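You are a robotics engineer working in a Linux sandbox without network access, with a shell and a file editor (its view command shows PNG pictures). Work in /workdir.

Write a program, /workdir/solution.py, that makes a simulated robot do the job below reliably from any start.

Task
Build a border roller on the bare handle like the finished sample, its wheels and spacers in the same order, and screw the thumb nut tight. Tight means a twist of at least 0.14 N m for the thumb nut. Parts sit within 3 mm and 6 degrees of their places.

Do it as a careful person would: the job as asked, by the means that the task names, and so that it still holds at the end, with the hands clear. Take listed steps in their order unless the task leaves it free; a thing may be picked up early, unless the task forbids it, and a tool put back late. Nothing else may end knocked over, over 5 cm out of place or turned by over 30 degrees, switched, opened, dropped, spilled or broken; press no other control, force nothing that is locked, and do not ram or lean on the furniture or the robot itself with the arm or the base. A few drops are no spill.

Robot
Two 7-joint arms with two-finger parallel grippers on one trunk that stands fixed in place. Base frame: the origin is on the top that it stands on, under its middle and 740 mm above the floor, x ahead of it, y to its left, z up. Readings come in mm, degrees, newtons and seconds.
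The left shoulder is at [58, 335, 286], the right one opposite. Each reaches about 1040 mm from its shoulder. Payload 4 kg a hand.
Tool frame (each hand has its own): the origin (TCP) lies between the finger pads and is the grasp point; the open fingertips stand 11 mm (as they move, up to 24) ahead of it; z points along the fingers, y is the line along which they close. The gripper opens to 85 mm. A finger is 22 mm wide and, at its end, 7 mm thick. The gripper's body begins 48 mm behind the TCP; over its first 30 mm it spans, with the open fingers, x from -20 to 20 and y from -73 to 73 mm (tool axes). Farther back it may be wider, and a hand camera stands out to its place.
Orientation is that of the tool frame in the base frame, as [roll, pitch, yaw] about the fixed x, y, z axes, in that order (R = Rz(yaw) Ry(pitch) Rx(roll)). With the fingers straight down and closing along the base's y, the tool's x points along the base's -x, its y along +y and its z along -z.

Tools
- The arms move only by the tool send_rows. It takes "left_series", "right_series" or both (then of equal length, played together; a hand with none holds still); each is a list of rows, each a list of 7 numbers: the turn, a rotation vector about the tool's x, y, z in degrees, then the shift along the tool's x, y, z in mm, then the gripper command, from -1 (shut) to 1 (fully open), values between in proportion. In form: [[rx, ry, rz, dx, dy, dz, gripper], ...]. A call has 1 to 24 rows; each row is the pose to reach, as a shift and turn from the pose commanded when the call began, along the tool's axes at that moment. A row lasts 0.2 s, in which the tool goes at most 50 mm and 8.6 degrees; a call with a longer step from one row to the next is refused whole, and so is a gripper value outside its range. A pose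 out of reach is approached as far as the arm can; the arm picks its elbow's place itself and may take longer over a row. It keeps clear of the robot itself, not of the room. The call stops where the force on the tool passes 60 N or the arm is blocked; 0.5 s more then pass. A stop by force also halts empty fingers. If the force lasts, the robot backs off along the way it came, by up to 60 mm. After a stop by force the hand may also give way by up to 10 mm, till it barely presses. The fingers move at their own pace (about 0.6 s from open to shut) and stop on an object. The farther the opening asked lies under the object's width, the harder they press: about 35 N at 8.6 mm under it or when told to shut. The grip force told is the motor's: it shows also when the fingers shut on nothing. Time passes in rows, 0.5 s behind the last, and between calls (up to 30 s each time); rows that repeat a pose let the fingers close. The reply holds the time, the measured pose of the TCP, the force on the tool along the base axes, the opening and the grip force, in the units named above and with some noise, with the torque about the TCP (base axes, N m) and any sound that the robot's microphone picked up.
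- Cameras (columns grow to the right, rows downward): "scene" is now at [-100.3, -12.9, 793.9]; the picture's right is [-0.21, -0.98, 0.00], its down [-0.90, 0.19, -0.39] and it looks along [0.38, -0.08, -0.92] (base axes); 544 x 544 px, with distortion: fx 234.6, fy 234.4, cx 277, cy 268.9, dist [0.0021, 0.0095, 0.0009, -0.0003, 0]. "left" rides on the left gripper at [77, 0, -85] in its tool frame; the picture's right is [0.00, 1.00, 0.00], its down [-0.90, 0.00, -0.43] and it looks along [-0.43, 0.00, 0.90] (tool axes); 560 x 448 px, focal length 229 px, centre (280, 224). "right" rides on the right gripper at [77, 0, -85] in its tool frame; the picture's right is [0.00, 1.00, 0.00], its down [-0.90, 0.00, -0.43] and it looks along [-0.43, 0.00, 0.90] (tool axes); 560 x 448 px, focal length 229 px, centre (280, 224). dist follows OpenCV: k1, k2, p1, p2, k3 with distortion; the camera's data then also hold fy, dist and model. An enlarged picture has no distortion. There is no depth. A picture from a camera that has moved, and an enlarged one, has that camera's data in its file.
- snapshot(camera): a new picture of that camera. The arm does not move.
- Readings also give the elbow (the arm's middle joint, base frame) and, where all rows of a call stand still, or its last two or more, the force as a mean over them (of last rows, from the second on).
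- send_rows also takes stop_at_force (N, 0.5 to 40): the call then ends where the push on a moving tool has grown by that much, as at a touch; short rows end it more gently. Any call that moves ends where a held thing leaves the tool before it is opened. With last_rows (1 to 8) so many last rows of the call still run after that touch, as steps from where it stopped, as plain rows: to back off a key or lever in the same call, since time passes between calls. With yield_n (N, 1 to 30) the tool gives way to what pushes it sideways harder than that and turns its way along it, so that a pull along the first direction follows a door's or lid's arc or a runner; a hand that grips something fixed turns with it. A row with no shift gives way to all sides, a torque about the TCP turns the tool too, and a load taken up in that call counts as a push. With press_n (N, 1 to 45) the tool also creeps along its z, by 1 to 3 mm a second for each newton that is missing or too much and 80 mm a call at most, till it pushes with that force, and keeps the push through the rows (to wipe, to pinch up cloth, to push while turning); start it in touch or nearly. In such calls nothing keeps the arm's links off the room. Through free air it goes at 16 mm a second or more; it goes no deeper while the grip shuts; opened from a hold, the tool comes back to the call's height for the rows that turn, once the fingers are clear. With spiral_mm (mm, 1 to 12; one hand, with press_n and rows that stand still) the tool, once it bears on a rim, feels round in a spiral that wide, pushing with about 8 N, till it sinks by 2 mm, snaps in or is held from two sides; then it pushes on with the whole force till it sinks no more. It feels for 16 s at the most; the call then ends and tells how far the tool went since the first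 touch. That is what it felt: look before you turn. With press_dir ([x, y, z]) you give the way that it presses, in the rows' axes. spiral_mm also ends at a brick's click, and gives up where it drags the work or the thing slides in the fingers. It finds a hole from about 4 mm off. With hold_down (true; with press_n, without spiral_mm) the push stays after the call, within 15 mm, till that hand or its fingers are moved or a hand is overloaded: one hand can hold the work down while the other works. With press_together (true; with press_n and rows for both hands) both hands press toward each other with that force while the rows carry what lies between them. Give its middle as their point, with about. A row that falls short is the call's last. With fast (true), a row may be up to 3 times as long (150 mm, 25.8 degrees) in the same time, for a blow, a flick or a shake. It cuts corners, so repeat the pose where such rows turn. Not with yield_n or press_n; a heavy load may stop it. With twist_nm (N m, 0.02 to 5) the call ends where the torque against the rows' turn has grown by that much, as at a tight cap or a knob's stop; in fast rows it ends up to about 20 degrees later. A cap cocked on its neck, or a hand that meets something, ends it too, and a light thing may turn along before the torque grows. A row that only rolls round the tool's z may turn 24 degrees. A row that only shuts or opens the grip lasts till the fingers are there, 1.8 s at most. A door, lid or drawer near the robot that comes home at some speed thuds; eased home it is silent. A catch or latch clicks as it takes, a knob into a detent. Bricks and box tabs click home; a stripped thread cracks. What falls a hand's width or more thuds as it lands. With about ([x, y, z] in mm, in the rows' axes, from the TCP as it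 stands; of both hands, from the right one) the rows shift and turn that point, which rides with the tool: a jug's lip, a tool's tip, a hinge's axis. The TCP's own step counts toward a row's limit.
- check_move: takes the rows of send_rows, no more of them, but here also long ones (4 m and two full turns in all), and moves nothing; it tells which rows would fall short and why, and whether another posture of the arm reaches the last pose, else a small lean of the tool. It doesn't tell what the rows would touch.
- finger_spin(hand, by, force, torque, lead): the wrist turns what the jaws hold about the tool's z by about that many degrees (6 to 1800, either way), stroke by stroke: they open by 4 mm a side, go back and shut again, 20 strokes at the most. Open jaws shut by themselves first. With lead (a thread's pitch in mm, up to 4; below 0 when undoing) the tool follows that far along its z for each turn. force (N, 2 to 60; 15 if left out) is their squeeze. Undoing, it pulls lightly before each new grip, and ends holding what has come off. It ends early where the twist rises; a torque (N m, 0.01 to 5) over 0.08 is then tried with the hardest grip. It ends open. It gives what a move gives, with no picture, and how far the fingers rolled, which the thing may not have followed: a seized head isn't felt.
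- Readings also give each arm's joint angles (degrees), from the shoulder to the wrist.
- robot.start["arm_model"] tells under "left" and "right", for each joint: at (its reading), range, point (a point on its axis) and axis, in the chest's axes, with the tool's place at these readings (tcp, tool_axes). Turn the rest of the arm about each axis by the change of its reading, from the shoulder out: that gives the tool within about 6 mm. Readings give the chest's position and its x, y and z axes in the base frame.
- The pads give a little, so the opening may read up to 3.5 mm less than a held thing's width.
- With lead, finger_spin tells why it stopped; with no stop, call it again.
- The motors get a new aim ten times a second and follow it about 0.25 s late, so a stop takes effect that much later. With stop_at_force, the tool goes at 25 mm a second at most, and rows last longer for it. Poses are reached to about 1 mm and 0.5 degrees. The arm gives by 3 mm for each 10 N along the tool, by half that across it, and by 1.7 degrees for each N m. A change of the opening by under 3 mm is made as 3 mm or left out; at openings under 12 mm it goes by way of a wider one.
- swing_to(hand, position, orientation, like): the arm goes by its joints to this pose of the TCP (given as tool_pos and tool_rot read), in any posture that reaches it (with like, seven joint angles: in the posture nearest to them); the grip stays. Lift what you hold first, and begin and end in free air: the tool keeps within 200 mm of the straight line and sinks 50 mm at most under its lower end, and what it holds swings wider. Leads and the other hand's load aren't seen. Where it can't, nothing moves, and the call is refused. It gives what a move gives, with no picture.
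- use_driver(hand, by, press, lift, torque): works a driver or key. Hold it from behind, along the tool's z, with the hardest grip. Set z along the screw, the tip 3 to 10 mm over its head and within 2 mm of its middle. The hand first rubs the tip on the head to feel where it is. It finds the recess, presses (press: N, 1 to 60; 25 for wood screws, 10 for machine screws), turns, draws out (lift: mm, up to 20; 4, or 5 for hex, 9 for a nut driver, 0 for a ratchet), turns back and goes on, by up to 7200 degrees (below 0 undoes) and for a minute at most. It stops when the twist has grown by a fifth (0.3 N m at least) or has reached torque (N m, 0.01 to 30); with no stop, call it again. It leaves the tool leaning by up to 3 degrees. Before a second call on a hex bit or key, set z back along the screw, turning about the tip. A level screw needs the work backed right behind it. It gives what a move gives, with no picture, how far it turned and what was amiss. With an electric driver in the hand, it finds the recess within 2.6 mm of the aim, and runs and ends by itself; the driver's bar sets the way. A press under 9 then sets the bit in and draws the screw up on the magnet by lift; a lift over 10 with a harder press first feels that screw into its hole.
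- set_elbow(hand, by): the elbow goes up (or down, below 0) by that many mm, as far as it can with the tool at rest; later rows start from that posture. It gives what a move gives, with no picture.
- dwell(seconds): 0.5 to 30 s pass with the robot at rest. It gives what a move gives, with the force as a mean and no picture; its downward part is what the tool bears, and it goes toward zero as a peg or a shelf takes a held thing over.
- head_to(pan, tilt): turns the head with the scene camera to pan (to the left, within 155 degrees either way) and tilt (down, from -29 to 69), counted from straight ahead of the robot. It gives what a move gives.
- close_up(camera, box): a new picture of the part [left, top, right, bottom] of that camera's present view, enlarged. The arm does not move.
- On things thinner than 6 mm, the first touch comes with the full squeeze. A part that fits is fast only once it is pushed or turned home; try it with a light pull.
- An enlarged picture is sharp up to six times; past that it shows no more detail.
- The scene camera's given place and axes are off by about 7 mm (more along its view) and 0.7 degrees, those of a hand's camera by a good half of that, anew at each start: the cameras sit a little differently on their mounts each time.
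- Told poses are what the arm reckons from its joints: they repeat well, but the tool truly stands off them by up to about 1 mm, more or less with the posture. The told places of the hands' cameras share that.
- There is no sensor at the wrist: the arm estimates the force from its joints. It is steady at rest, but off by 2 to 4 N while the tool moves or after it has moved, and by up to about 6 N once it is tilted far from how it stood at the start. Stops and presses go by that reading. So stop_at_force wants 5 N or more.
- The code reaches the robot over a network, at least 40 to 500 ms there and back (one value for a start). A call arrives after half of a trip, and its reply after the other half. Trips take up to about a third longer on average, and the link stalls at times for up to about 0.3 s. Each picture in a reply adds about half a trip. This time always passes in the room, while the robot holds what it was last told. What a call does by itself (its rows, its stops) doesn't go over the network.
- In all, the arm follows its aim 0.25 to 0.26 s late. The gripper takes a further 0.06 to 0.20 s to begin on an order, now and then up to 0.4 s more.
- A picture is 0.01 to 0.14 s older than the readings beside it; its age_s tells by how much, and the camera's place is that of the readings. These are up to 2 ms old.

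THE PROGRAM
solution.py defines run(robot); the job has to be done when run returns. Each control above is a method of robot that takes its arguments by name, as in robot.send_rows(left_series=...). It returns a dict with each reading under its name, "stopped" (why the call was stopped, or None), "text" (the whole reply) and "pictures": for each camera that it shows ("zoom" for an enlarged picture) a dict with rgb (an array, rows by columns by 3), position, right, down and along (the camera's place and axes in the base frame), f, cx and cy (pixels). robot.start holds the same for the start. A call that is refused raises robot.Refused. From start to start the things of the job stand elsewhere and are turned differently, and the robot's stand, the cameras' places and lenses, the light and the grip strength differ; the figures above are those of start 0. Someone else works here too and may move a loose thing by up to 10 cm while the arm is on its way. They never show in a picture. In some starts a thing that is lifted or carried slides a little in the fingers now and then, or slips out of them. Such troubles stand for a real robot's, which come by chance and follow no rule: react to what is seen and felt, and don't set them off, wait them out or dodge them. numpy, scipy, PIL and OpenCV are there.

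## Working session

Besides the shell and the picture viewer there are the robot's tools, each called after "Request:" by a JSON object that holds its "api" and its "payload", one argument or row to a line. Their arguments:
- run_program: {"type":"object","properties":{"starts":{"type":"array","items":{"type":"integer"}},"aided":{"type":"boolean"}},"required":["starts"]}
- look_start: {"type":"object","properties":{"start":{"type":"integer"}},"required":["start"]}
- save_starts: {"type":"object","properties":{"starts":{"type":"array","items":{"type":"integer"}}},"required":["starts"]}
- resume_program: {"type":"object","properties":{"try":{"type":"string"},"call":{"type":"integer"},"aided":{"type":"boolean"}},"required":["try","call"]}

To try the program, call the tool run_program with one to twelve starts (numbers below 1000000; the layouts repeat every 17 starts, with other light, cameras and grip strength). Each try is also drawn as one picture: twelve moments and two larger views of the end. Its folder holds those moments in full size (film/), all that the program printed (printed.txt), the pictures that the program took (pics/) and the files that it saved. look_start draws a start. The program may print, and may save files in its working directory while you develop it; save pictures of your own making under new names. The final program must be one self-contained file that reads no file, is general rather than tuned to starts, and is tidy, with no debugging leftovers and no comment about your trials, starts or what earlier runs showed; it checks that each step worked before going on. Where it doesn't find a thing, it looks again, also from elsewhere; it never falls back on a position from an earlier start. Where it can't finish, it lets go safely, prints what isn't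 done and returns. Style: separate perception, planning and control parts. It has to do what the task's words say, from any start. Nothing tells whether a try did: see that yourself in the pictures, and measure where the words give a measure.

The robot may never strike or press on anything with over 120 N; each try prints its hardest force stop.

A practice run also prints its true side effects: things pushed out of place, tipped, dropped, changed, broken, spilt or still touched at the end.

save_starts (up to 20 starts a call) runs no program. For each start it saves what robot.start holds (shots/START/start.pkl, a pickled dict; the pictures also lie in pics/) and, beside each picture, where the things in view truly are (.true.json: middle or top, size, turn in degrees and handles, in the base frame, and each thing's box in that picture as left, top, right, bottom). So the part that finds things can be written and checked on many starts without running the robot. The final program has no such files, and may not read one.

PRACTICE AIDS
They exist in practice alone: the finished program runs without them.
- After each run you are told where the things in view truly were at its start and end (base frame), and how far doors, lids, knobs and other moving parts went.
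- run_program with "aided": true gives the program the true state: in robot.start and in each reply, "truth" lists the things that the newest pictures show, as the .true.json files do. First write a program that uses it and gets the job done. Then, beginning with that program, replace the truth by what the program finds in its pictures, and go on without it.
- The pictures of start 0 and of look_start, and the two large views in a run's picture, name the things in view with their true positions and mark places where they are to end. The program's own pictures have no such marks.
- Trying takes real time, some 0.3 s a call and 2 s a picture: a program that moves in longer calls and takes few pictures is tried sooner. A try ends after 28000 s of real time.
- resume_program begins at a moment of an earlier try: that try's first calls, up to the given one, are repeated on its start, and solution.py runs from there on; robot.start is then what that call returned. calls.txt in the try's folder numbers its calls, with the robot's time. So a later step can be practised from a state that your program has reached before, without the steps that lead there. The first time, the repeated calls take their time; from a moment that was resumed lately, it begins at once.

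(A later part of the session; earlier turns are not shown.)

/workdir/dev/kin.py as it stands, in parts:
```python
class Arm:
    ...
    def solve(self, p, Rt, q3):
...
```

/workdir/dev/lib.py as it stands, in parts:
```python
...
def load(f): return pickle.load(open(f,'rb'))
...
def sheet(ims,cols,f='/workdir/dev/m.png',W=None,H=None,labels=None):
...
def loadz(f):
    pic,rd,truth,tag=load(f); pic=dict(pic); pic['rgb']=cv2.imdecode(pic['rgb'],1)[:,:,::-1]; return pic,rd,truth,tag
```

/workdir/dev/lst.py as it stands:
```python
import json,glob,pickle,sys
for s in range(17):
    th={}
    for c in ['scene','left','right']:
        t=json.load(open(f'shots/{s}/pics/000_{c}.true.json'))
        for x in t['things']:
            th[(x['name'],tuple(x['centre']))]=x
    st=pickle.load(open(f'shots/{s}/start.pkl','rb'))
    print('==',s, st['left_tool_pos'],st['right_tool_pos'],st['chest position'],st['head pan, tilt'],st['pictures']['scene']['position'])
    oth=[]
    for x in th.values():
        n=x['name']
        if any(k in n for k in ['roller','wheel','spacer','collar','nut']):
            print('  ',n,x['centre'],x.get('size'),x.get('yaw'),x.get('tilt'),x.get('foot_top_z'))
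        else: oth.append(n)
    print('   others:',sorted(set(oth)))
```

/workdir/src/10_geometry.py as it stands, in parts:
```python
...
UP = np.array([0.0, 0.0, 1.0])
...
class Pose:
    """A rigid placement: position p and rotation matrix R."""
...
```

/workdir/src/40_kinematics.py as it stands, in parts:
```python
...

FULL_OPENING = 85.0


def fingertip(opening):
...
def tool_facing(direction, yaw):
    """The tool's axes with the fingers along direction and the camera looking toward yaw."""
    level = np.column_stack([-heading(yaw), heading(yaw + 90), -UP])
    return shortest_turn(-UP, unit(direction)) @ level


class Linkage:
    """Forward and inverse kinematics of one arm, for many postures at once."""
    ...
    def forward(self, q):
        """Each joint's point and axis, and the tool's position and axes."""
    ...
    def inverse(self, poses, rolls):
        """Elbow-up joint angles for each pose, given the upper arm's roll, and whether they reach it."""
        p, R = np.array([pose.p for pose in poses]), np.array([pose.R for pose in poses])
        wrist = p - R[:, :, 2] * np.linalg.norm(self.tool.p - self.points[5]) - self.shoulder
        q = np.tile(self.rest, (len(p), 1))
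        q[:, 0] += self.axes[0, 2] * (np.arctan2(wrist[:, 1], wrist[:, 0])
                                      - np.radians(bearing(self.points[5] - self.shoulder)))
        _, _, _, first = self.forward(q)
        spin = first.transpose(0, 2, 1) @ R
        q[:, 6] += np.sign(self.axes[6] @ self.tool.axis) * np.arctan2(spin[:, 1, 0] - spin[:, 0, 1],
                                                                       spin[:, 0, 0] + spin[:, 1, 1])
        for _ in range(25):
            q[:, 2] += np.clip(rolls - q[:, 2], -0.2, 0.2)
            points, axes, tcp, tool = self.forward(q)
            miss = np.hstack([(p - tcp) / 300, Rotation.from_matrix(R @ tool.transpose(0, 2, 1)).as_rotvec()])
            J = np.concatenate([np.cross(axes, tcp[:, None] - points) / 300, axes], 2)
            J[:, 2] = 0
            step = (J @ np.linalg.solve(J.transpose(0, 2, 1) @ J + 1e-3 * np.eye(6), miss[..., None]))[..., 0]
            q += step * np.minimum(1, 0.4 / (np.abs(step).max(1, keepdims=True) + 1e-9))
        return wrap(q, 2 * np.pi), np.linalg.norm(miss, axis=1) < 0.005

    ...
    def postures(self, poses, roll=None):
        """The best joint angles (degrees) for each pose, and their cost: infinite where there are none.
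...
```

View /workdir/start0/pics/000_scene.png

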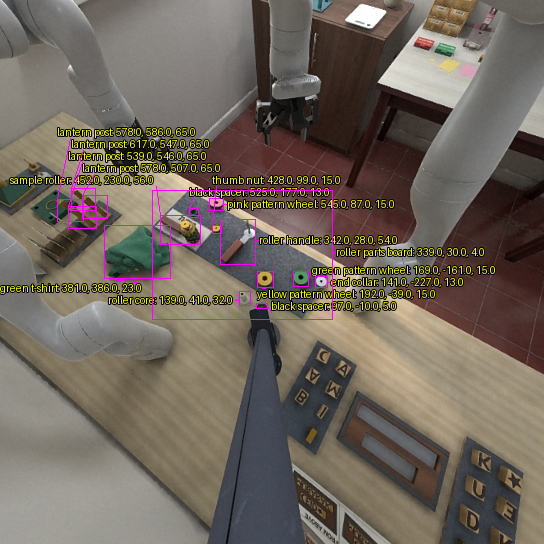

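```bash
cd /workdir; python3 dev/lst.py | cut -c1-150 | grep -v others | head -60; ls runs/006_start0 runs/004_start2; python3 - <<'E'
import pickle,numpy as np
for s in range(17):
    st=pickle.load(open(f'shots/{s}/start.pkl','rb'))
    print(s,st['left_joint angles'],st['right_joint angles'],st['left_elbow'],st['right_elbow'])
E
```

```text
== 0 [495.9, 222.2, 260.3] [432.1, -158.5, 350.6] [-0.1, -0.0, 285.9] [-12.1, 67.2] [-100.3  -12.9  793.9]
   roller handle [342.0, 28.0, 54.0] [172.0, 44.0, 92.0] 132.0 0 [8.0, 100.0]
   roller core [139.0, 41.0, 32.0] [36.0, 36.0, 65.0] 42.0 0 [0.0, 65.0]
   pink pattern wheel [545.0, 87.0, 15.0] [51.0, 52.0, 14.0] 25.0 18 [-2.0, 32.0]
   black spacer [97.0, -10.0, 5.0] [33.0, 34.0, 9.0] -102.0 0 [0.0, 9.0]
   green pattern wheel [169.0, -161.0, 15.0] [51.0, 52.0, 14.0] 41.0 0 [8.0, 22.0]
   black spacer [525.0, 177.0, 13.0] [33.0, 34.0, 9.0] -109.0 0 [8.0, 17.0]
   yellow pattern wheel [192.0, -39.0, 15.0] [51.0, 52.0, 14.0] 131.0 0 [8.0, 22.0]
   end collar [141.0, -227.0, 13.0] [36.0, 36.0, 9.0] 80.0 0 [8.0, 17.0]
   thumb nut [428.0, 99.0, 15.0] [30.0, 30.0, 14.0] -18.0 0 [8.0, 22.0]
   sample roller [452.0, 230.0, 56.0] [176.0, 52.0, 97.0] 46.0 0 [8.0, 105.0]
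   roller parts board [339.0, 30.0, 4.0] [660.0, 210.0, 8.0] 46.0 0 [0.0, 8.0]
== 1 [392.9, 238.5, 349.1] [443.6, -120.6, 332.9] [0.1, 0.1, 285.9] [-5.8, 65.3] [-96.6  -6.5 796. ]
   roller handle [343.0, 108.0, 54.0] [172.0, 44.0, 92.0] -136.0 0 [8.0, 100.0]
   roller core [174.0, 92.0, 13.0] [36.0, 36.0, 65.0] -129.0 98 [-16.0, 43.0]
   pink pattern wheel [621.0, 228.0, 15.0] [51.0, 52.0, 14.0] -169.0 0 [8.0, 22.0]
   black spacer [140.0, 32.0, 5.0] [33.0, 34.0, 9.0] 104.0 0 [0.0, 9.0]
   green pattern wheel [219.0, -195.0, 15.0] [51.0, 52.0, 14.0] 129.0 0 [8.0, 22.0]
   black spacer [553.0, 105.0, 13.0] [33.0, 34.0, 9.0] 166.0 0 [8.0, 17.0]
   yellow pattern wheel [398.0, -64.0, 14.0] [51.0, 52.0, 14.0] -117.0 15 [-2.0, 29.0]
   end collar [81.0, -100.0, 13.0] [36.0, 36.0, 9.0] 118.0 0 [8.0, 17.0]
   thumb nut [479.0, 50.0, 15.0] [30.0, 30.0, 14.0] 12.0 0 [8.0, 22.0]
   sample roller [486.0, 267.0, 56.0] [176.0, 52.0, 97.0] 45.0 0 [8.0, 105.0]
   roller parts board [371.0, 67.0, 4.0] [660.0, 210.0, 8.0] 45.0 0 [0.0, 8.0]
== 2 [457.7, 293.4, 268.9] [436.4, -145.6, 358.7] [-0.0, -0.0, 285.8] [-6.5, 55.4] [-84.2  -8.7 808.2]
   roller handle [342.0, 123.0, 54.0] [172.0, 44.0, 92.0] 45.0 0 [8.0, 100.0]
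   roller core [264.0, 2.0, 40.0] [36.0, 36.0, 65.0] -10.0 0 [8.0, 73.0]
   pink pattern wheel [502.0, 113.0, 15.0] [51.0, 52.0, 14.0] 45.0 0 [8.0, 22.0]
   black spacer [292.0, -111.0, 13.0] [33.0, 34.0, 9.0] -5.0 0 [8.0, 17.0]
   green pattern wheel [130.0, -131.0, 15.0] [51.0, 52.0, 14.0] -29.0 0 [8.0, 22.0]
   black spacer [634.0, 221.0, 13.0] [33.0, 34.0, 9.0] -139.0 0 [8.0, 17.0]
   yellow pattern wheel [388.0, -40.0, 15.0] [51.0, 52.0, 14.0] 129.0 0 [8.0, 22.0]
   end collar [176.0, -199.0, 13.0] [36.0, 36.0, 9.0] -53.0 0 [8.0, 17.0]
   thumb nut [465.0, 64.0, 15.0] [30.0, 30.0, 14.0] 155.0 0 [8.0, 22.0]
   sample roller [486.0, 267.0, 56.0] [176.0, 52.0, 97.0] 45.0 0 [8.0, 105.0]
   roller parts board [371.0, 67.0, 4.0] [660.0, 210.0, 8.0] 45.0 0 [0.0, 8.0]
== 3 [495.6, 223.8, 280.9] [492.7, -229.2, 274.5] [-0.1, 0.1, 285.6] [-16.2, 68.8] [-103.5  -16.4  792.4]
   roller handle [283.0, 87.0, 54.0] [172.0, 44.0, 92.0] 39.0 0 [8.0, 100.0]
   roller core [131.0, 29.0, 32.0] [36.0, 36.0, 65.0] -115.0 0 [0.0, 65.0]
   pink pattern wheel [532.0, 106.0, 15.0] [51.0, 52.0, 14.0] 137.0 0 [8.0, 22.0]
   black spacer [33.0, -186.0, 5.0] [33.0, 34.0, 9.0] 41.0 0 [0.0, 9.0]
   green pattern wheel [170.0, -112.0, 15.0] [51.0, 52.0, 14.0] 173.0 0 [8.0, 22.0]
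   black spacer [546.0, 225.0, 13.0] [33.0, 34.0, 9.0] 179.0 0 [8.0, 17.0]
   yellow pattern wheel [364.0, -83.0, 15.0] [51.0, 52.0, 14.0] 31.0 0 [8.0, 22.0]
   end collar [109.0, -223.0, 9.0] [36.0, 36.0, 9.0] -64.0 17 [-1.0, 20.0]
   thumb nut [462.0, -7.0, 9.0] [30.0, 30.0, 14.0] -98.0 12 [-3.0, 20.0]
   sample roller [450.0, 231.0, 56.0] [176.0, 52.0, 97.0] 45.0 0 [8.0, 105.0]
   roller parts board [336.0, 32.0, 4.0] [660.0, 210.0, 8.0] 45.0 0 [0.0, 8.0]
== 4 [481.9, 251.8, 306.5] [442.3, -127.5, 266.2] [-0.1, 0.2, 285.8] [6.2, 61.3] [-91.3   7.5 800.6]
   roller handle [361.0, 64.0, 54.0] [172.0, 44.0, 92.0] -145.0 0 [8.0, 100.0]
   roller core [198.0, 34.0, 40.0] [36.0, 36.0, 65.0] 110.0 0 [8.0, 73.0]
   pink pattern wheel [535.0, 88.0, 15.0] [51.0, 52.0, 14.0] -173.0 0 [8.0, 22.0]
   black spacer [147.0, 7.0, 9.0] [33.0, 34.0, 9.0] 132.0 17 [0.0, 19.0]
   green pattern wheel [211.0, -148.0, 15.0] [51.0, 52.0, 14.0] 24.0 0 [8.0, 22.0]
   black spacer [597.0, 151.0, 13.0] [33.0, 34.0, 9.0] 148.0 0 [8.0, 17.0]
   yellow pattern wheel [392.0, -56.0, 15.0] [51.0, 52.0, 14.0] -57.0 0 [8.0, 22.0]
   end collar [100.0, -124.0, 13.0] [36.0, 36.0, 9.0] 138.0 0 [8.0, 17.0]
   thumb nut [442.0, 53.0, 15.0] [30.0, 30.0, 14.0] -135.0 0 [8.0, 22.0]
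   sample roller [486.0, 267.0, 56.0] [176.0, 52.0, 97.0] 45.0 0 [8.0, 105.0]
   roller parts board [371.0, 67.0, 4.0] [660.0, 210.0, 8.0] 45.0 0 [0.0, 8.0]
runs/004_start2:
calls.txt
collar0.pkl
collar0.png
collar1.pkl
collar1.png
collar2.pkl
collar2.png
collar3.pkl
collar3.png
collar4.pkl
collar4.png
core0.pkl
core0.png
core1.pkl
core1.png
core2.pkl
core2.png
core3.pkl
core3.png
core4.pkl
core4.png
film
film.png
green0.pkl
green0.png
green1.pkl
green1.png
green2.pkl
green2.png
green3.pkl
green3.png
green4.pkl
green4.png
handle0.pkl
handle0.png
handle1.pkl
handle1.png
handle2.pkl
handle2.png
handle3.pkl
handle3.png
handle4.pkl
handle4.png
mast0.pkl
mast0.png
mast1.pkl
mast1.png
nut0.pkl
nut0.png
nut1.pkl
nut1.png
nut2.pkl
nut2.png
nut3.pkl
nut3.png
nut4.pkl
nut4.png
pics
printed.txt
solution.py
spacer0.pkl
spacer0.png
spacer1.pkl
spacer1.png
spacer2.pkl
spacer2.png
spacer3.pkl
spacer3.png
spacer4.pkl
spacer4.png
tip0.pkl
tip0.png
tip1.pkl
tip1.png
tip2.pkl
tip2.png
tip3.pkl
tip3.png
tip4.pkl
tip4.png
whole0.pkl
whole0.png
whole1.pkl
whole1.png
whole2.pkl
whole2.png
whole3.pkl
whole3.png
whole4.pkl
whole4.png

runs/006_start0:
calls.txt
film
film.png
log.txt
pics
printed.txt
solution.py
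truth.pkl
z0005.pkl
z0006.pkl
z0009.pkl
z0010.pkl
z0013.pkl
z0014.pkl
z0017.pkl
z0018.pkl
0 [-21.3, 32.1, -57.1, 87.3, 27.4, 75.6, 141.3] [-4.3, 17.4, -40.2, 82.0, 11.3, 84.6, 144.4] [261.0, 418.0, 645.1] [180.8, -345.9, 689.0]
1 [-22.8, 7.7, -43.4, 92.7, 5.2, 81.7, 159.0] [9.1, 19.9, -28.3, 80.0, 9.4, 82.6, 142.8] [104.9, 357.1, 703.0] [199.0, -314.1, 682.9]
2 [-43.1, 47.6, -94.5, 95.0, 47.4, 90.0, 126.4] [0.7, 17.9, -35.9, 79.1, 10.4, 86.3, 144.1] [275.1, 548.1, 574.0] [185.9, -335.1, 687.0]
3 [-17.5, 27.7, -48.5, 85.0, 21.0, 76.6, 147.3] [-26.2, 34.7, -66.5, 86.4, 32.0, 79.9, 137.9] [240.0, 395.0, 660.0] [265.9, -442.1, 635.2]
4 [-33.7, 37.5, -79.7, 84.7, 36.8, 87.9, 135.0] [7.6, 21.6, -28.4, 90.4, 10.6, 70.6, 142.0] [263.1, 478.1, 623.1] [212.0, -315.9, 678.0]
5 [-13.7, 26.2, -39.9, 89.4, 17.5, 70.7, 150.9] [-26.0, 34.5, -66.2, 86.1, 31.8, 80.0, 138.1] [235.0, 380.1, 664.9] [265.8, -440.1, 636.0]
6 [131.7, -42.3, 80.3, 89.3, 42.0, 97.0, 131.6] [14.1, 22.5, -25.5, 79.6, 9.6, 80.0, 140.4] [253.1, 531.0, 601.1] [214.9, -297.0, 676.0]
7 [-23.8, 22.2, -67.6, 83.2, 20.5, 88.1, 137.0] [-3.1, 20.6, -37.9, 95.2, 13.4, 68.8, 142.1] [197.1, 400.3, 677.9] [204.0, -344.1, 681.2]
8 [-30.5, 25.3, -56.7, 90.6, 21.6, 75.8, 150.9] [13.3, 25.4, -26.8, 87.1, 11.8, 70.3, 138.1] [207.0, 426.1, 669.0] [235.0, -295.1, 667.1]
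9 [-36.0, 22.0, -56.1, 94.7, 18.9, 73.5, 156.4] [11.1, 23.3, -29.9, 80.7, 11.7, 79.1, 138.7] [178.9, 426.9, 678.0] [222.0, -305.0, 672.9]
10 [-8.1, 18.2, -44.0, 87.6, 12.8, 79.3, 143.3] [2.8, 20.7, -37.1, 80.4, 12.5, 82.9, 140.4] [185.0, 354.9, 686.8] [205.0, -330.0, 681.0]
11 [-11.9, 16.2, -43.1, 94.2, 11.5, 74.2, 146.9] [12.7, 23.3, -27.1, 83.1, 10.6, 76.2, 139.6] [169.0, 360.1, 691.2] [221.0, -300.0, 673.0]
12 [1.8, 13.5, -26.7, 87.3, 6.1, 80.6, 151.1] [-6.2, 17.6, -41.4, 86.0, 11.7, 80.8, 144.3] [154.9, 332.9, 696.1] [182.0, -349.8, 687.9]
13 [-28.8, 33.3, -70.1, 82.8, 31.2, 85.3, 139.4] [-8.1, 16.2, -40.3, 90.2, 10.6, 77.6, 146.6] [252.9, 447.0, 641.2] [170.9, -353.0, 691.0]
14 [-22.4, 28.7, -51.9, 90.9, 23.5, 71.9, 146.5] [18.0, 9.5, -21.9, 88.8, 3.6, 82.4, 140.0] [240.0, 413.0, 656.9] [125.0, -315.2, 701.1]
15 [-12.7, 28.0, -42.2, 86.8, 19.3, 72.7, 148.0] [0.4, 21.8, -36.2, 93.0, 13.5, 69.7, 140.7] [247.0, 379.0, 658.9] [213.2, -336.2, 678.0]
16 [-38.2, 51.2, -91.7, 84.8, 51.4, 94.7, 131.3] [13.0, 24.1, -27.6, 82.8, 11.3, 75.9, 138.6] [306.9, 539.0, 555.0] [226.0, -297.9, 671.0]
```

```bash
cd /workdir; python3 - <<'E'
import pickle,numpy as np
np.set_printoptions(precision=2,suppress=True,linewidth=200)
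st=pickle.load(open(f'shots/6/start.pkl','rb'))
for h in ('left','right'):
    m=st['arm_model'][h]
    for k in m: print(h,k,np.array(m[k]).tolist())
E
cat runs/006_start6/log.txt | cut -c1-300; cat runs/006_start6/printed.txt | tail -5; cat runs/006_start0/log.txt | cut -c1-250
```

```text
left at [131.67, -42.33, 80.34, 89.28, 42.04, 96.97, 131.6]
left range [[-175.0, 175.0], [-126.0, 126.0], [-175.0, 175.0], [2.0, 145.0], [-175.0, 175.0], [-117.0, 117.0], [-175.0, 175.0]]
left point [[60.0, 330.0, -128.3], [64.0, 326.4, 0.0], [163.0, 428.0, 155.6], [253.3, 531.1, 315.3], [386.8, 373.7, 345.1], [456.6, 295.1, 358.0], [456.7, 294.9, 190.6]]
left axis [[0.0, 0.0, -1.0], [0.747, -0.6648, 0.0], [0.4477, 0.503, 0.7393], [0.6099, 0.4329, -0.6638], [0.6595, -0.7417, 0.1223], [0.7472, 0.6646, 0.0011], [0.0014, 0.0, -1.0]]
left slides [False, False, False, False, False, False, False]
left tcp [456.9, 294.9, 48.5]
left tool_axes [[-1.0, -0.0009, -0.0014], [-0.0009, 1.0, 0.0], [0.0014, 0.0, -1.0]]
right at [14.09, 22.52, -25.52, 79.64, 9.63, 79.96, 140.42]
right range [[-175.0, 175.0], [-126.0, 126.0], [-175.0, 175.0], [2.0, 145.0], [-175.0, 175.0], [-117.0, 117.0], [-175.0, 175.0]]
right point [[60.0, -330.0, -128.3], [61.3, -335.2, 0.0], [141.0, -321.8, 194.4], [215.3, -297.2, 389.8], [369.6, -161.5, 354.6], [449.9, -94.9, 336.2], [449.9, -94.7, 168.7]]
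right axis [[0.0, 0.0, 1.0], [-0.2434, 0.9699, 0.0], [-0.3714, -0.0932, -0.9238], [-0.6057, 0.7784, 0.165], [-0.759, -0.6274, 0.1738], [-0.6371, 0.7708, 0.0002], [-0.0002, -0.0004, 1.0]]
right slides [False, False, False, False, False, False, False]
right tcp [449.9, -94.6, 26.7]
right tool_axes [[-1.0, 0.0001, -0.0002], [0.0001, 1.0, 0.0004], [0.0002, 0.0004, -1.0]]
# 2 3.3 send_rows right  [380.3, -469.6, 299.8] [179.8, 0.2, 119.8] F [0.2, 0.5, 0.3] T [-0.02, -0.02, 0.01] w 85.2 0.1 q [-24, 7, -1, 101, 0, 72, 144] 
    L.travel(Pose(c+heading(B['yaw'])*35+UP*300,tool_facing(-UP,B['yaw'])))
    ~~~~~~~~^^^^^^^^^^^^^^^^^^^^^^^^^^^^^^^^^^^^^^^^^^^^^^^^^^^^^^^^^^^^^^^
  File "solution.py", line 668, in travel
    raise Trouble(f'the {self.name} hand cannot reach {np.round(goal.p)}')
<run_path>.Trouble: the left hand cannot reach [608. 304. 300.]
# 2 3.3 send_rows right  [379.9, -469.1, 300.2] [179.9, 0.0, 120.1] F [-0.1, -0.1, 0.6] T [0.1, 0.19, 0.07] w 85.0 0.1 q [-38, 7, -16, 100, 2, 72, 142] 
# 4 5.4 send_rows left  [572.0, 271.1, 299.5] [-180.0, -0.4, -133.9] F [-1.7, -0.9, 0.1] T [0.08, -0.29, -0.09] w 85.0 0.0 q [-16, 35, -43, 68, 23, 85, 111] 
# 5 close_up left survey
# 6 close_up left survey
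# 8 7.9 send_rows left  [431.7, 127.2, 299.2] [179.8, 0.4, -134.0] F [0.1, 0.4, 0.3] T [0.09, 0.12, -0.05] w 85.0 0.1 q [-3, 23, -47, 87, 17, 78, 89] 
# 9 close_up left survey
# 10 close_up left survey
# 12 10.6 send_rows left  [293.5, -16.5, 299.9] [-179.8, 0.3, -134.1] F [0.6, 0.5, -0.4] T [-0.08, 0.31, -0.09] w 85.0 0.1 q [22, 22, -49, 88, 17, 77, 61] 
# 13 close_up left survey
# 14 close_up left survey
# 16 13.1 send_rows left  [154.8, -160.9, 301.1] [-179.8, 0.0, -133.9] F [0.9, 1.4, 0.1] T [-0.18, 0.2, -0.13] w 85.0 0.1 q [54, 33, -45, 72, 23, 84, 37] 
# 17 close_up left survey
# 18 close_up left survey
```

```bash
cd /workdir; cat > dev/t8.py <<'E'
exec(open('/workdir/dev/lib.py').read())
ims=[]
for r in sys.argv[1:]:
    for f in sorted(glob.glob(f'runs/{r}/z*.pkl')):
        pic,rd,tr,tag=loadz(f); ims.append(pic['rgb'][:,:,::-1])
sheet(ims,4,W=420,H=336)
E
python3 dev/t8.py 006_start8 006_start13; python3 dev/lst.py | grep -E "handle|core" | cut -c1-100 | paste - - | cut -c1-190
```

```text
   roller handle [342.0, 28.0, 54.0] [172.0, 44.0, 92.0] 132.0 0 [8.0, 100.0]	   roller core [139.0, 41.0, 32.0] [36.0, 36.0, 65.0] 42.0 0 [0.0, 65.0]
   roller handle [343.0, 108.0, 54.0] [172.0, 44.0, 92.0] -136.0 0 [8.0, 100.0]	   roller core [174.0, 92.0, 13.0] [36.0, 36.0, 65.0] -129.0 98 [-16.0, 43.0]
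   roller handle [342.0, 123.0, 54.0] [172.0, 44.0, 92.0] 45.0 0 [8.0, 100.0]	   roller core [264.0, 2.0, 40.0] [36.0, 36.0, 65.0] -10.0 0 [8.0, 73.0]
   roller handle [283.0, 87.0, 54.0] [172.0, 44.0, 92.0] 39.0 0 [8.0, 100.0]	   roller core [131.0, 29.0, 32.0] [36.0, 36.0, 65.0] -115.0 0 [0.0, 65.0]
   roller handle [361.0, 64.0, 54.0] [172.0, 44.0, 92.0] -145.0 0 [8.0, 100.0]	   roller core [198.0, 34.0, 40.0] [36.0, 36.0, 65.0] 110.0 0 [8.0, 73.0]
   roller handle [260.0, 84.0, 54.0] [172.0, 44.0, 92.0] -15.0 0 [8.0, 100.0]	   roller core [210.0, -61.0, 40.0] [36.0, 36.0, 65.0] -1.0 0 [8.0, 73.0]
   roller handle [317.0, 107.0, 54.0] [172.0, 44.0, 92.0] -147.0 0 [8.0, 100.0]	   roller core [367.0, 39.0, 40.0] [36.0, 36.0, 65.0] 118.0 0 [8.0, 73.0]
   roller handle [303.0, 58.0, 54.0] [172.0, 44.0, 92.0] 139.0 0 [8.0, 100.0]	   roller core [423.0, -4.0, 40.0] [36.0, 36.0, 65.0] 171.0 0 [8.0, 73.0]
   roller handle [217.0, 79.0, 53.0] [172.0, 44.0, 92.0] 155.0 5 [0.0, 106.0]	   roller core [407.0, -7.0, 40.0] [36.0, 36.0, 65.0] 87.0 0 [8.0, 73.0]
   roller handle [213.0, 138.0, 51.0] [172.0, 44.0, 92.0] -44.0 3 [0.0, 101.0]	   roller core [242.0, -3.0, 40.0] [36.0, 36.0, 65.0] -140.0 0 [8.0, 73.0]
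   roller handle [222.0, 106.0, 52.0] [172.0, 44.0, 92.0] -24.0 4 [0.0, 104.0]	   roller core [117.0, 21.0, 32.0] [36.0, 36.0, 65.0] -88.0 0 [0.0, 65.0]
   roller handle [273.0, 42.0, 54.0] [172.0, 44.0, 92.0] -156.0 0 [8.0, 100.0]	   roller core [167.0, 69.0, 32.0] [36.0, 36.0, 65.0] 114.0 0 [0.0, 65.0]
   roller handle [310.0, 48.0, 54.0] [172.0, 44.0, 92.0] -130.0 0 [8.0, 100.0]	   roller core [404.0, -29.0, 40.0] [36.0, 36.0, 65.0] 147.0 0 [8.0, 73.0]
   roller handle [342.0, 123.0, 54.0] [172.0, 44.0, 92.0] 45.0 0 [8.0, 100.0]	   roller core [157.0, 67.0, 13.0] [36.0, 36.0, 65.0] 62.0 98 [-13.0, 40.0]
   roller handle [231.0, 115.0, 52.0] [172.0, 44.0, 92.0] 126.0 4 [0.0, 104.0]	   roller core [177.0, 52.0, 36.0] [36.0, 36.0, 65.0] -10.0 14 [-2.0, 74.0]
   roller handle [354.0, 27.0, 54.0] [172.0, 44.0, 92.0] 114.0 0 [8.0, 100.0]	   roller core [233.0, 17.0, 40.0] [36.0, 36.0, 65.0] 45.0 0 [8.0, 73.0]
   roller handle [395.0, 123.0, 54.0] [172.0, 44.0, 92.0] -17.0 0 [8.0, 100.0]	   roller core [366.0, 8.0, 40.0] [36.0, 36.0, 65.0] -159.0 0 [8.0, 73.0]
```

View /workdir/dev/m.png

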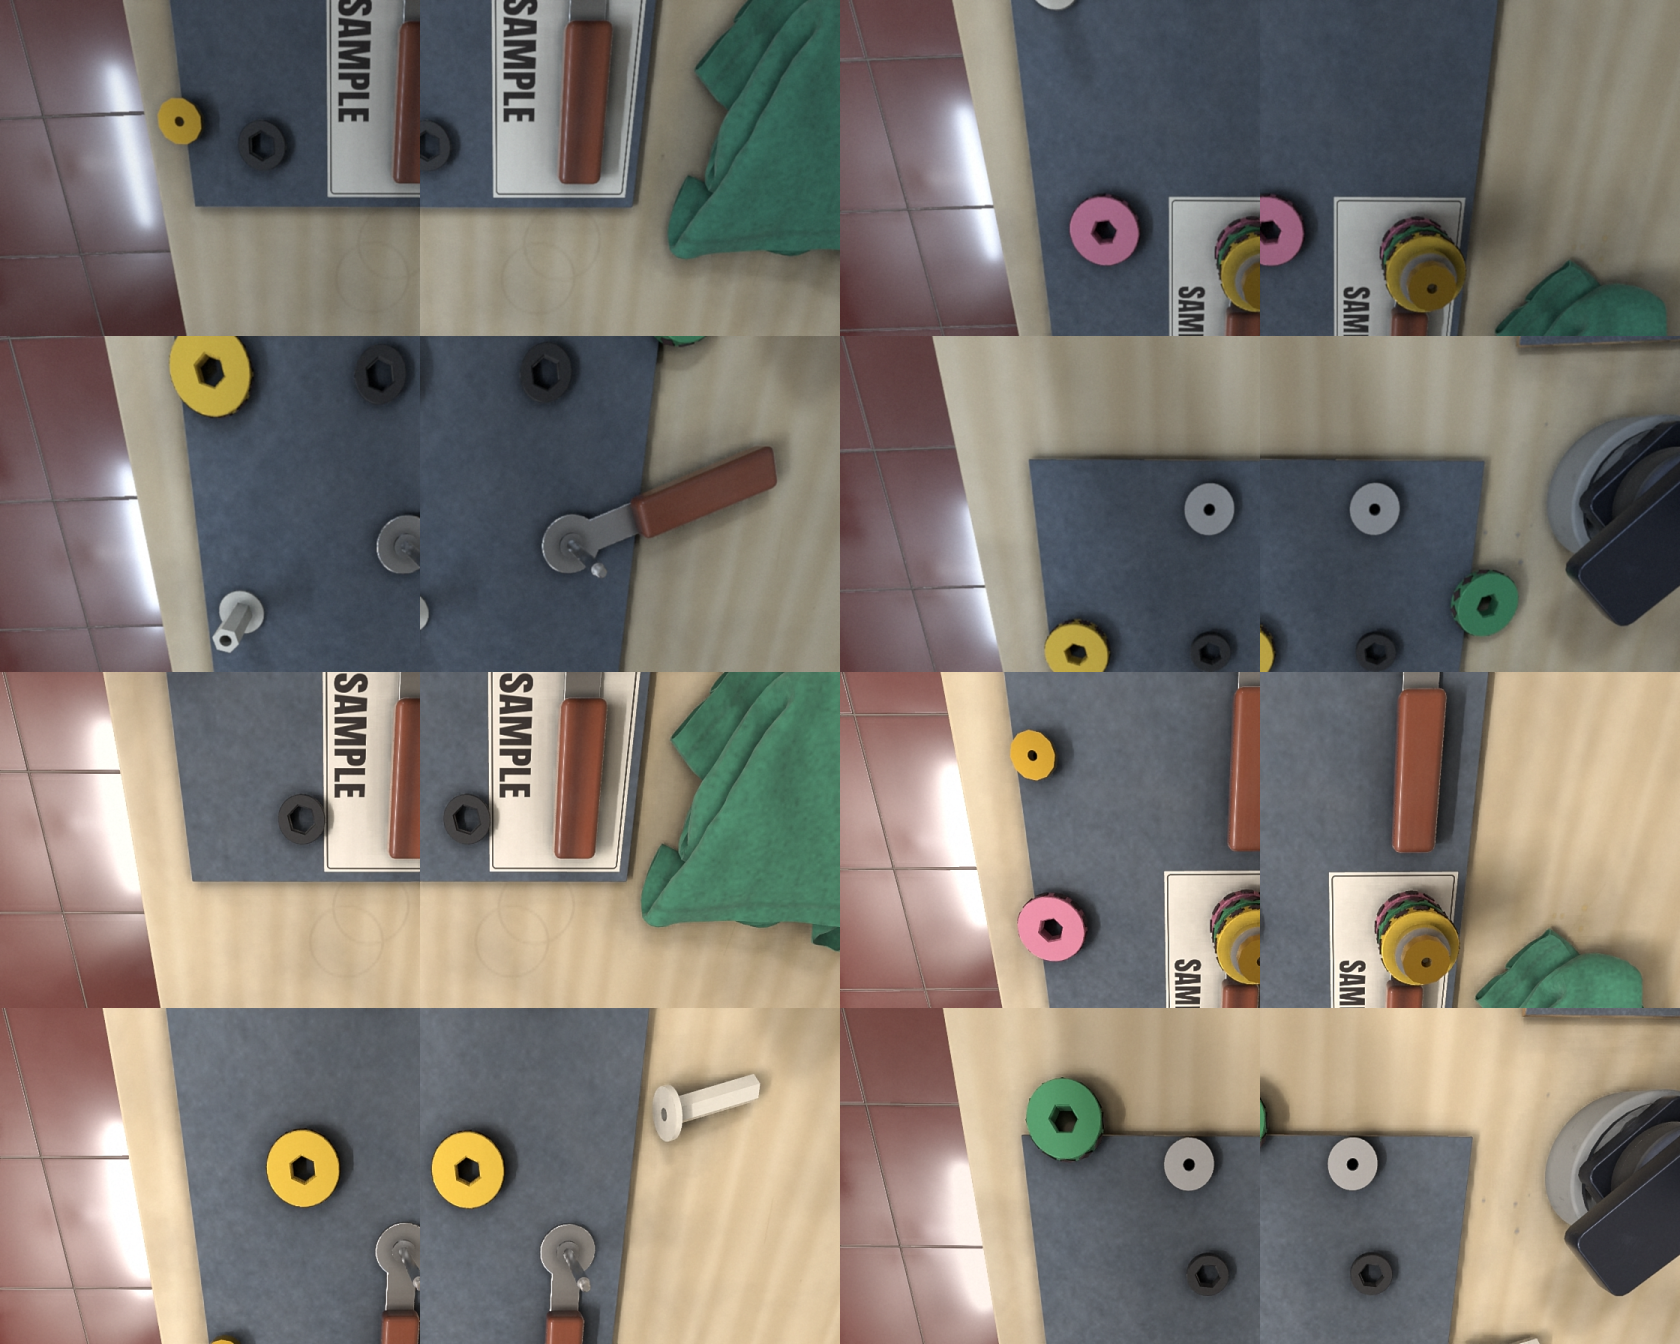

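```bash
cd /workdir; python3 - <<'E'
import re
s=open('src/40_kinematics.py').read()
old=s[s.index("        wrist = p - R[:, :, 2]"):s.index("        for _ in range(25):")]
new='''        wrist = p - R[:, :, 2] * np.linalg.norm(self.tool.p - self.points[5]) - self.shoulder
        q = np.tile(np.radians(READY_POSTURE), (len(p), 1))
        ready = self.forward(q[0])[0][0, 5] - self.shoulder
        q[:, 0] += self.axes[0, 2] * (np.arctan2(wrist[:, 1], wrist[:, 0]) - np.arctan2(ready[1], ready[0]))
        spin = self.forward(q)[3].transpose(0, 2, 1) @ R
        q[:, 6] += np.sign(self.axes[6] @ self.tool.axis) * np.arctan2(spin[:, 1, 0] - spin[:, 0, 1],
                                                                       spin[:, 0, 0] + spin[:, 1, 1])
'''
s=s.replace(old,new).replace("FULL_OPENING = 85.0\n","FULL_OPENING = 85.0\nREADY_POSTURE = (0, 25, -40, 88, 15, 75, 0)    # elbow up, fingers down\n")
open('src/40_kinematics.py','w').write(s)
E
cat > dev/t9.py <<'E'
exec(open('/workdir/dev/lib.py').read())
st=load('shots/6/start.pkl'); A=Linkage(st,'left')
def follow(A,q,path):
    q=np.radians(q)[None].copy(); out=[]
    for pose in path:
        for _ in range(2):
            P,ax,tcp,R=A.forward(q)
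            e=np.hstack([(pose.p-tcp)/300,Rotation.from_matrix(pose.R@R.transpose(0,2,1)).as_rotvec()])
            J=np.concatenate([np.cross(ax,tcp[:,None]-P)/300,ax],2)
            q+=(J@np.linalg.solve(J.transpose(0,2,1)@J+1e-4*np.eye(6),e[...,None]))[...,0]
        out.append(np.degrees(q[0]))
    return np.array(out)
for p in [(330,50,60),(420,200,150),(230,100,60)]:
    g=Pose(p,tool_facing(-UP,135)); q,c=A.postures([g],roll=-40); print(p,q,c)
    for sg in(-1,1):
        path=[Pose(p,tool_facing(-UP,135+sg*k)) for k in range(0,181,5)]
        Q=follow(A,q[0],path)
        for k in (9,18,27,36): print('  ',135+sg*k*5,Q[k].round(),A.forward(np.radians(Q[k]))[0][0,3].round())
E
python3 dev/t9.py
```

```text
(330, 50, 60) [[ 18.36  40.16 -40.   115.31  40.84  39.35 -39.79]] [0.]
   90 [ 12.  45. -51. 115.  51.  45.  -4.] [350. 277. 586.]
   45 [  7.  51. -61. 115.  59.  53.  34.] [381. 298. 556.]
   0 [  4.  57. -69. 115.  65.  60.  74.] [409. 314. 521.]
   -45 [  2.  63. -76. 115.  69.  67. 115.] [430. 325. 485.]
   180 [ 26.  37. -28. 116.  29.  35. -74.] [286. 227. 626.]
   225 [  34.   34.  -16.  116.   17.   32. -107.] [257. 202. 635.]
   270 [  43.   33.   -3.  116.    4.   31. -139.] [230. 177. 639.]
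   315 [  52.   33.    9.  117.   -9.   31. -172.] [204. 152. 639.]
(420, 200, 150) [[ -9.35  27.44 -40.   110.96  22.87  49.67   2.41]] [0.]
   90 [-17.  32. -52. 111.  31.  53.  39.] [266. 401. 646.]
   45 [-23.  38. -64. 111.  41.  58.  75.] [290. 436. 622.]
   0 [-26.  45. -75. 110.  49.  65. 111.] [320. 470. 586.]
   -45 [-28.  53. -84. 110.  56.  74. 149.] [350. 495. 543.]
   180 [ -1.  25. -28. 111.  15.  48. -35.] [232. 340. 670.]
   225 [  7.  23. -16. 112.   9.  47. -73.] [221. 315. 674.]
   270 [  16.   22.   -5.  112.    3.   46. -112.] [212. 293. 676.]
   315 [  24.   22.    6.  112.   -3.   46. -151.] [204. 271. 677.]
(230, 100, 60) [[ 23.4   32.14 -40.   133.92  46.26  28.25 -56.43]] [1.24]
   90 [ 16.  37. -52. 134.  56.  35. -22.] [303. 269. 624.]
   45 [ 10.  43. -62. 134.  63.  43.  15.] [342. 288. 596.]
   0 [  7.  50. -71. 133.  68.  51.  54.] [377. 302. 561.]
   -45 [  5.  56. -78. 133.  71.  60.  95.] [407. 310. 523.]
   180 [ 32.  29. -28. 134.  34.  24. -89.] [232. 229. 656.]
   225 [  41.   27.  -16.  135.   20.   21. -119.] [205. 211. 663.]
   270 [  50.   26.   -4.  135.    5.   20. -148.] [180. 194. 665.]
   315 [  60.   25.    8.  135.  -10.   20. -177.] [156. 176. 665.]
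```

```bash
cd /workdir; cat dev/t3.py | head -60; python3 - <<'E'
exec(open('/workdir/dev/lib.py').read())
ims=[cv2.imread(f'runs/004_start2/{n}.png') for n in ['whole0','whole1','whole2','whole4','handle0','handle4','tip0','tip4','nut0','nut4','core0','core4']]
sheet(ims,4,W=420,H=336)
x=load('runs/004_start2/whole0.pkl'); print(type(x), x.keys() if isinstance(x,dict) else len(x))
E
```

```text
exec(open('/workdir/dev/lib.py').read())
D='runs/004_start2/'
def cal(nm,sh,P,h,per):
    ss=[]
    for i in range(5):
        v=View(load(D+f'{nm}{i}.pkl')[0])
        c=match(v,sh,[Pose(P).spun(a) for a in range(0,per,5)],10)
        s,p=refine(v,sh,c[0][1],windows=(1.2,.8,.4,.2))
        ss.append((v.told,v.told.inverse()@p,h))
    m,e=solve_mount(ss); print(nm,m.p,Rotation.from_matrix(m.R).as_rotvec(degrees=True),e)
    for t,s,h in ss: print('   ',(t@m@s).p)
    return m
M=cal('collar',Shape(rims=[(9,18,0,1),(9,4.5,0,1),(0,18,0,.5)],solids=[(0,9,18,0,4.5,0)]),[176,-199,8],9,5)
cal('nut',Shape(rims=[(14,15,12,1),(14,3.2,0,1),(4,15,12,.5)],solids=[(4,14,15,12,3.2,0)]),[465,64,8],14,30)
pickle.dump((M.p,M.R),open('dev/mount2.pkl','wb'))
def geom(nm,rims,solids,P,per,walls=(),files=None):
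    rims=[list(r) for r in rims]
    vs=[View(load(D+f'{f}.pkl')[0],M) for f in (files or [nm+str(i) for i in range(5)])]
    sh=Shape(rims=rims,solids=solids,walls=walls)
    ps=[match(v,sh,[Pose(P).spun(a) for a in range(0,per,3)],3)[0][1] for v in vs]
    for it,win in enumerate([.5,.4,.3,.3,.2,.2,.15,.15]):
        sh=Shape(rims=rims,solids=solids,walls=walls)
        out=[refine(v,sh,p,windows=(win,),slack=(2,.01,.05),prior=Pose([p.p[0],p.p[1],P[2]])) for v,p in zip(vs,ps)]
        ps=[o[1] for o in out]
        for r in rims:
            one=Shape(rims=[r],solids=solids,spacing=.5); A=[];b=[];W=[]
            for v,p in zip(vs,ps):
                pts,tg,w=v.outline(one,p)
                if len(pts)<3: continue
                world=p.to_world(pts); px,n=v.normals(world,tg@p.R.T)
                off,cl=nearest_edges(v,px,n,win,v.scale(p.p))
                c=v.camera.to_local(world); pull=np.column_stack([n,-(n*c[:,:2]).sum(1)/c[:,2]])@v.camera.R.T
                rad=pts*[1,1,0]/r[1]@p.R.T
                A.append(np.stack([pull@p.axis,(pull*rad).sum(1)],1)); b.append(off); W.append(cl*np.exp(-.5*(off/win/.7)**2)*v.contains(px))
            A=np.vstack(A);b=np.hstack(b);W=np.hstack(W)
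            d=np.linalg.solve((A.T*W)@A+np.eye(2)*.5,A.T@(W*b)); r[0]+=d[0]; r[1]+=d[1]
            if it==7: print('  ',nm,np.array(r[:3]),'agree',W.mean().round(2))
    print([round(o[0],2) for o in out],np.array([p.p for p in ps]).std(0))
    return [draw(v,[(sh,p)],2) for v,p in zip(vs,ps)]
a=geom('green',[(14,24.4,0,1),(13.4,25,0,1),(14,11,6,1),(12.5,9.6,6,1)],[(0,13,24.9,0,9.6,6),(13,13.8,24.3,0,11,6)],[130,-131,8],60)
b=geom('spacer',[(9,16.4,0,1),(8.4,17,0,1),(9,11,6,1),(7.5,9.6,6,1),(0.6,17,0,.5),(1.5,9.6,6,1)],[(0.8,7.4,16.9,0,9.7,6),(7.4,8.8,16.3,0,11,6)],[292,-111,8],60)
c=geom('nut',[(14,15,12,1),(14,3.2,0,1),(4,15,12,.5)],[(4.3,13.7,14.8,12,3.3,0)],[465,64,8],30)
d=geom('core',[(65,9.2,6,1),(65,4.5,0,1),(3,18,0,1),(0,18,0,1),(3,9.2,6,1)],[(0.3,2.7,17.8,0,4.5,0),(3,64.6,9,6,4.6,0)],[264,2,8],60)
e=geom('collar',[(9,18,0,1),(9,4.5,0,1),(0,18,0,.5)],[(0.3,8.7,17.8,0,4.6,0)],[176,-199,8],3)
sheet([x[130:770,200:900] for x in [a[1],a[4],b[1],b[4]]],2)
<class 'tuple'> 2
```

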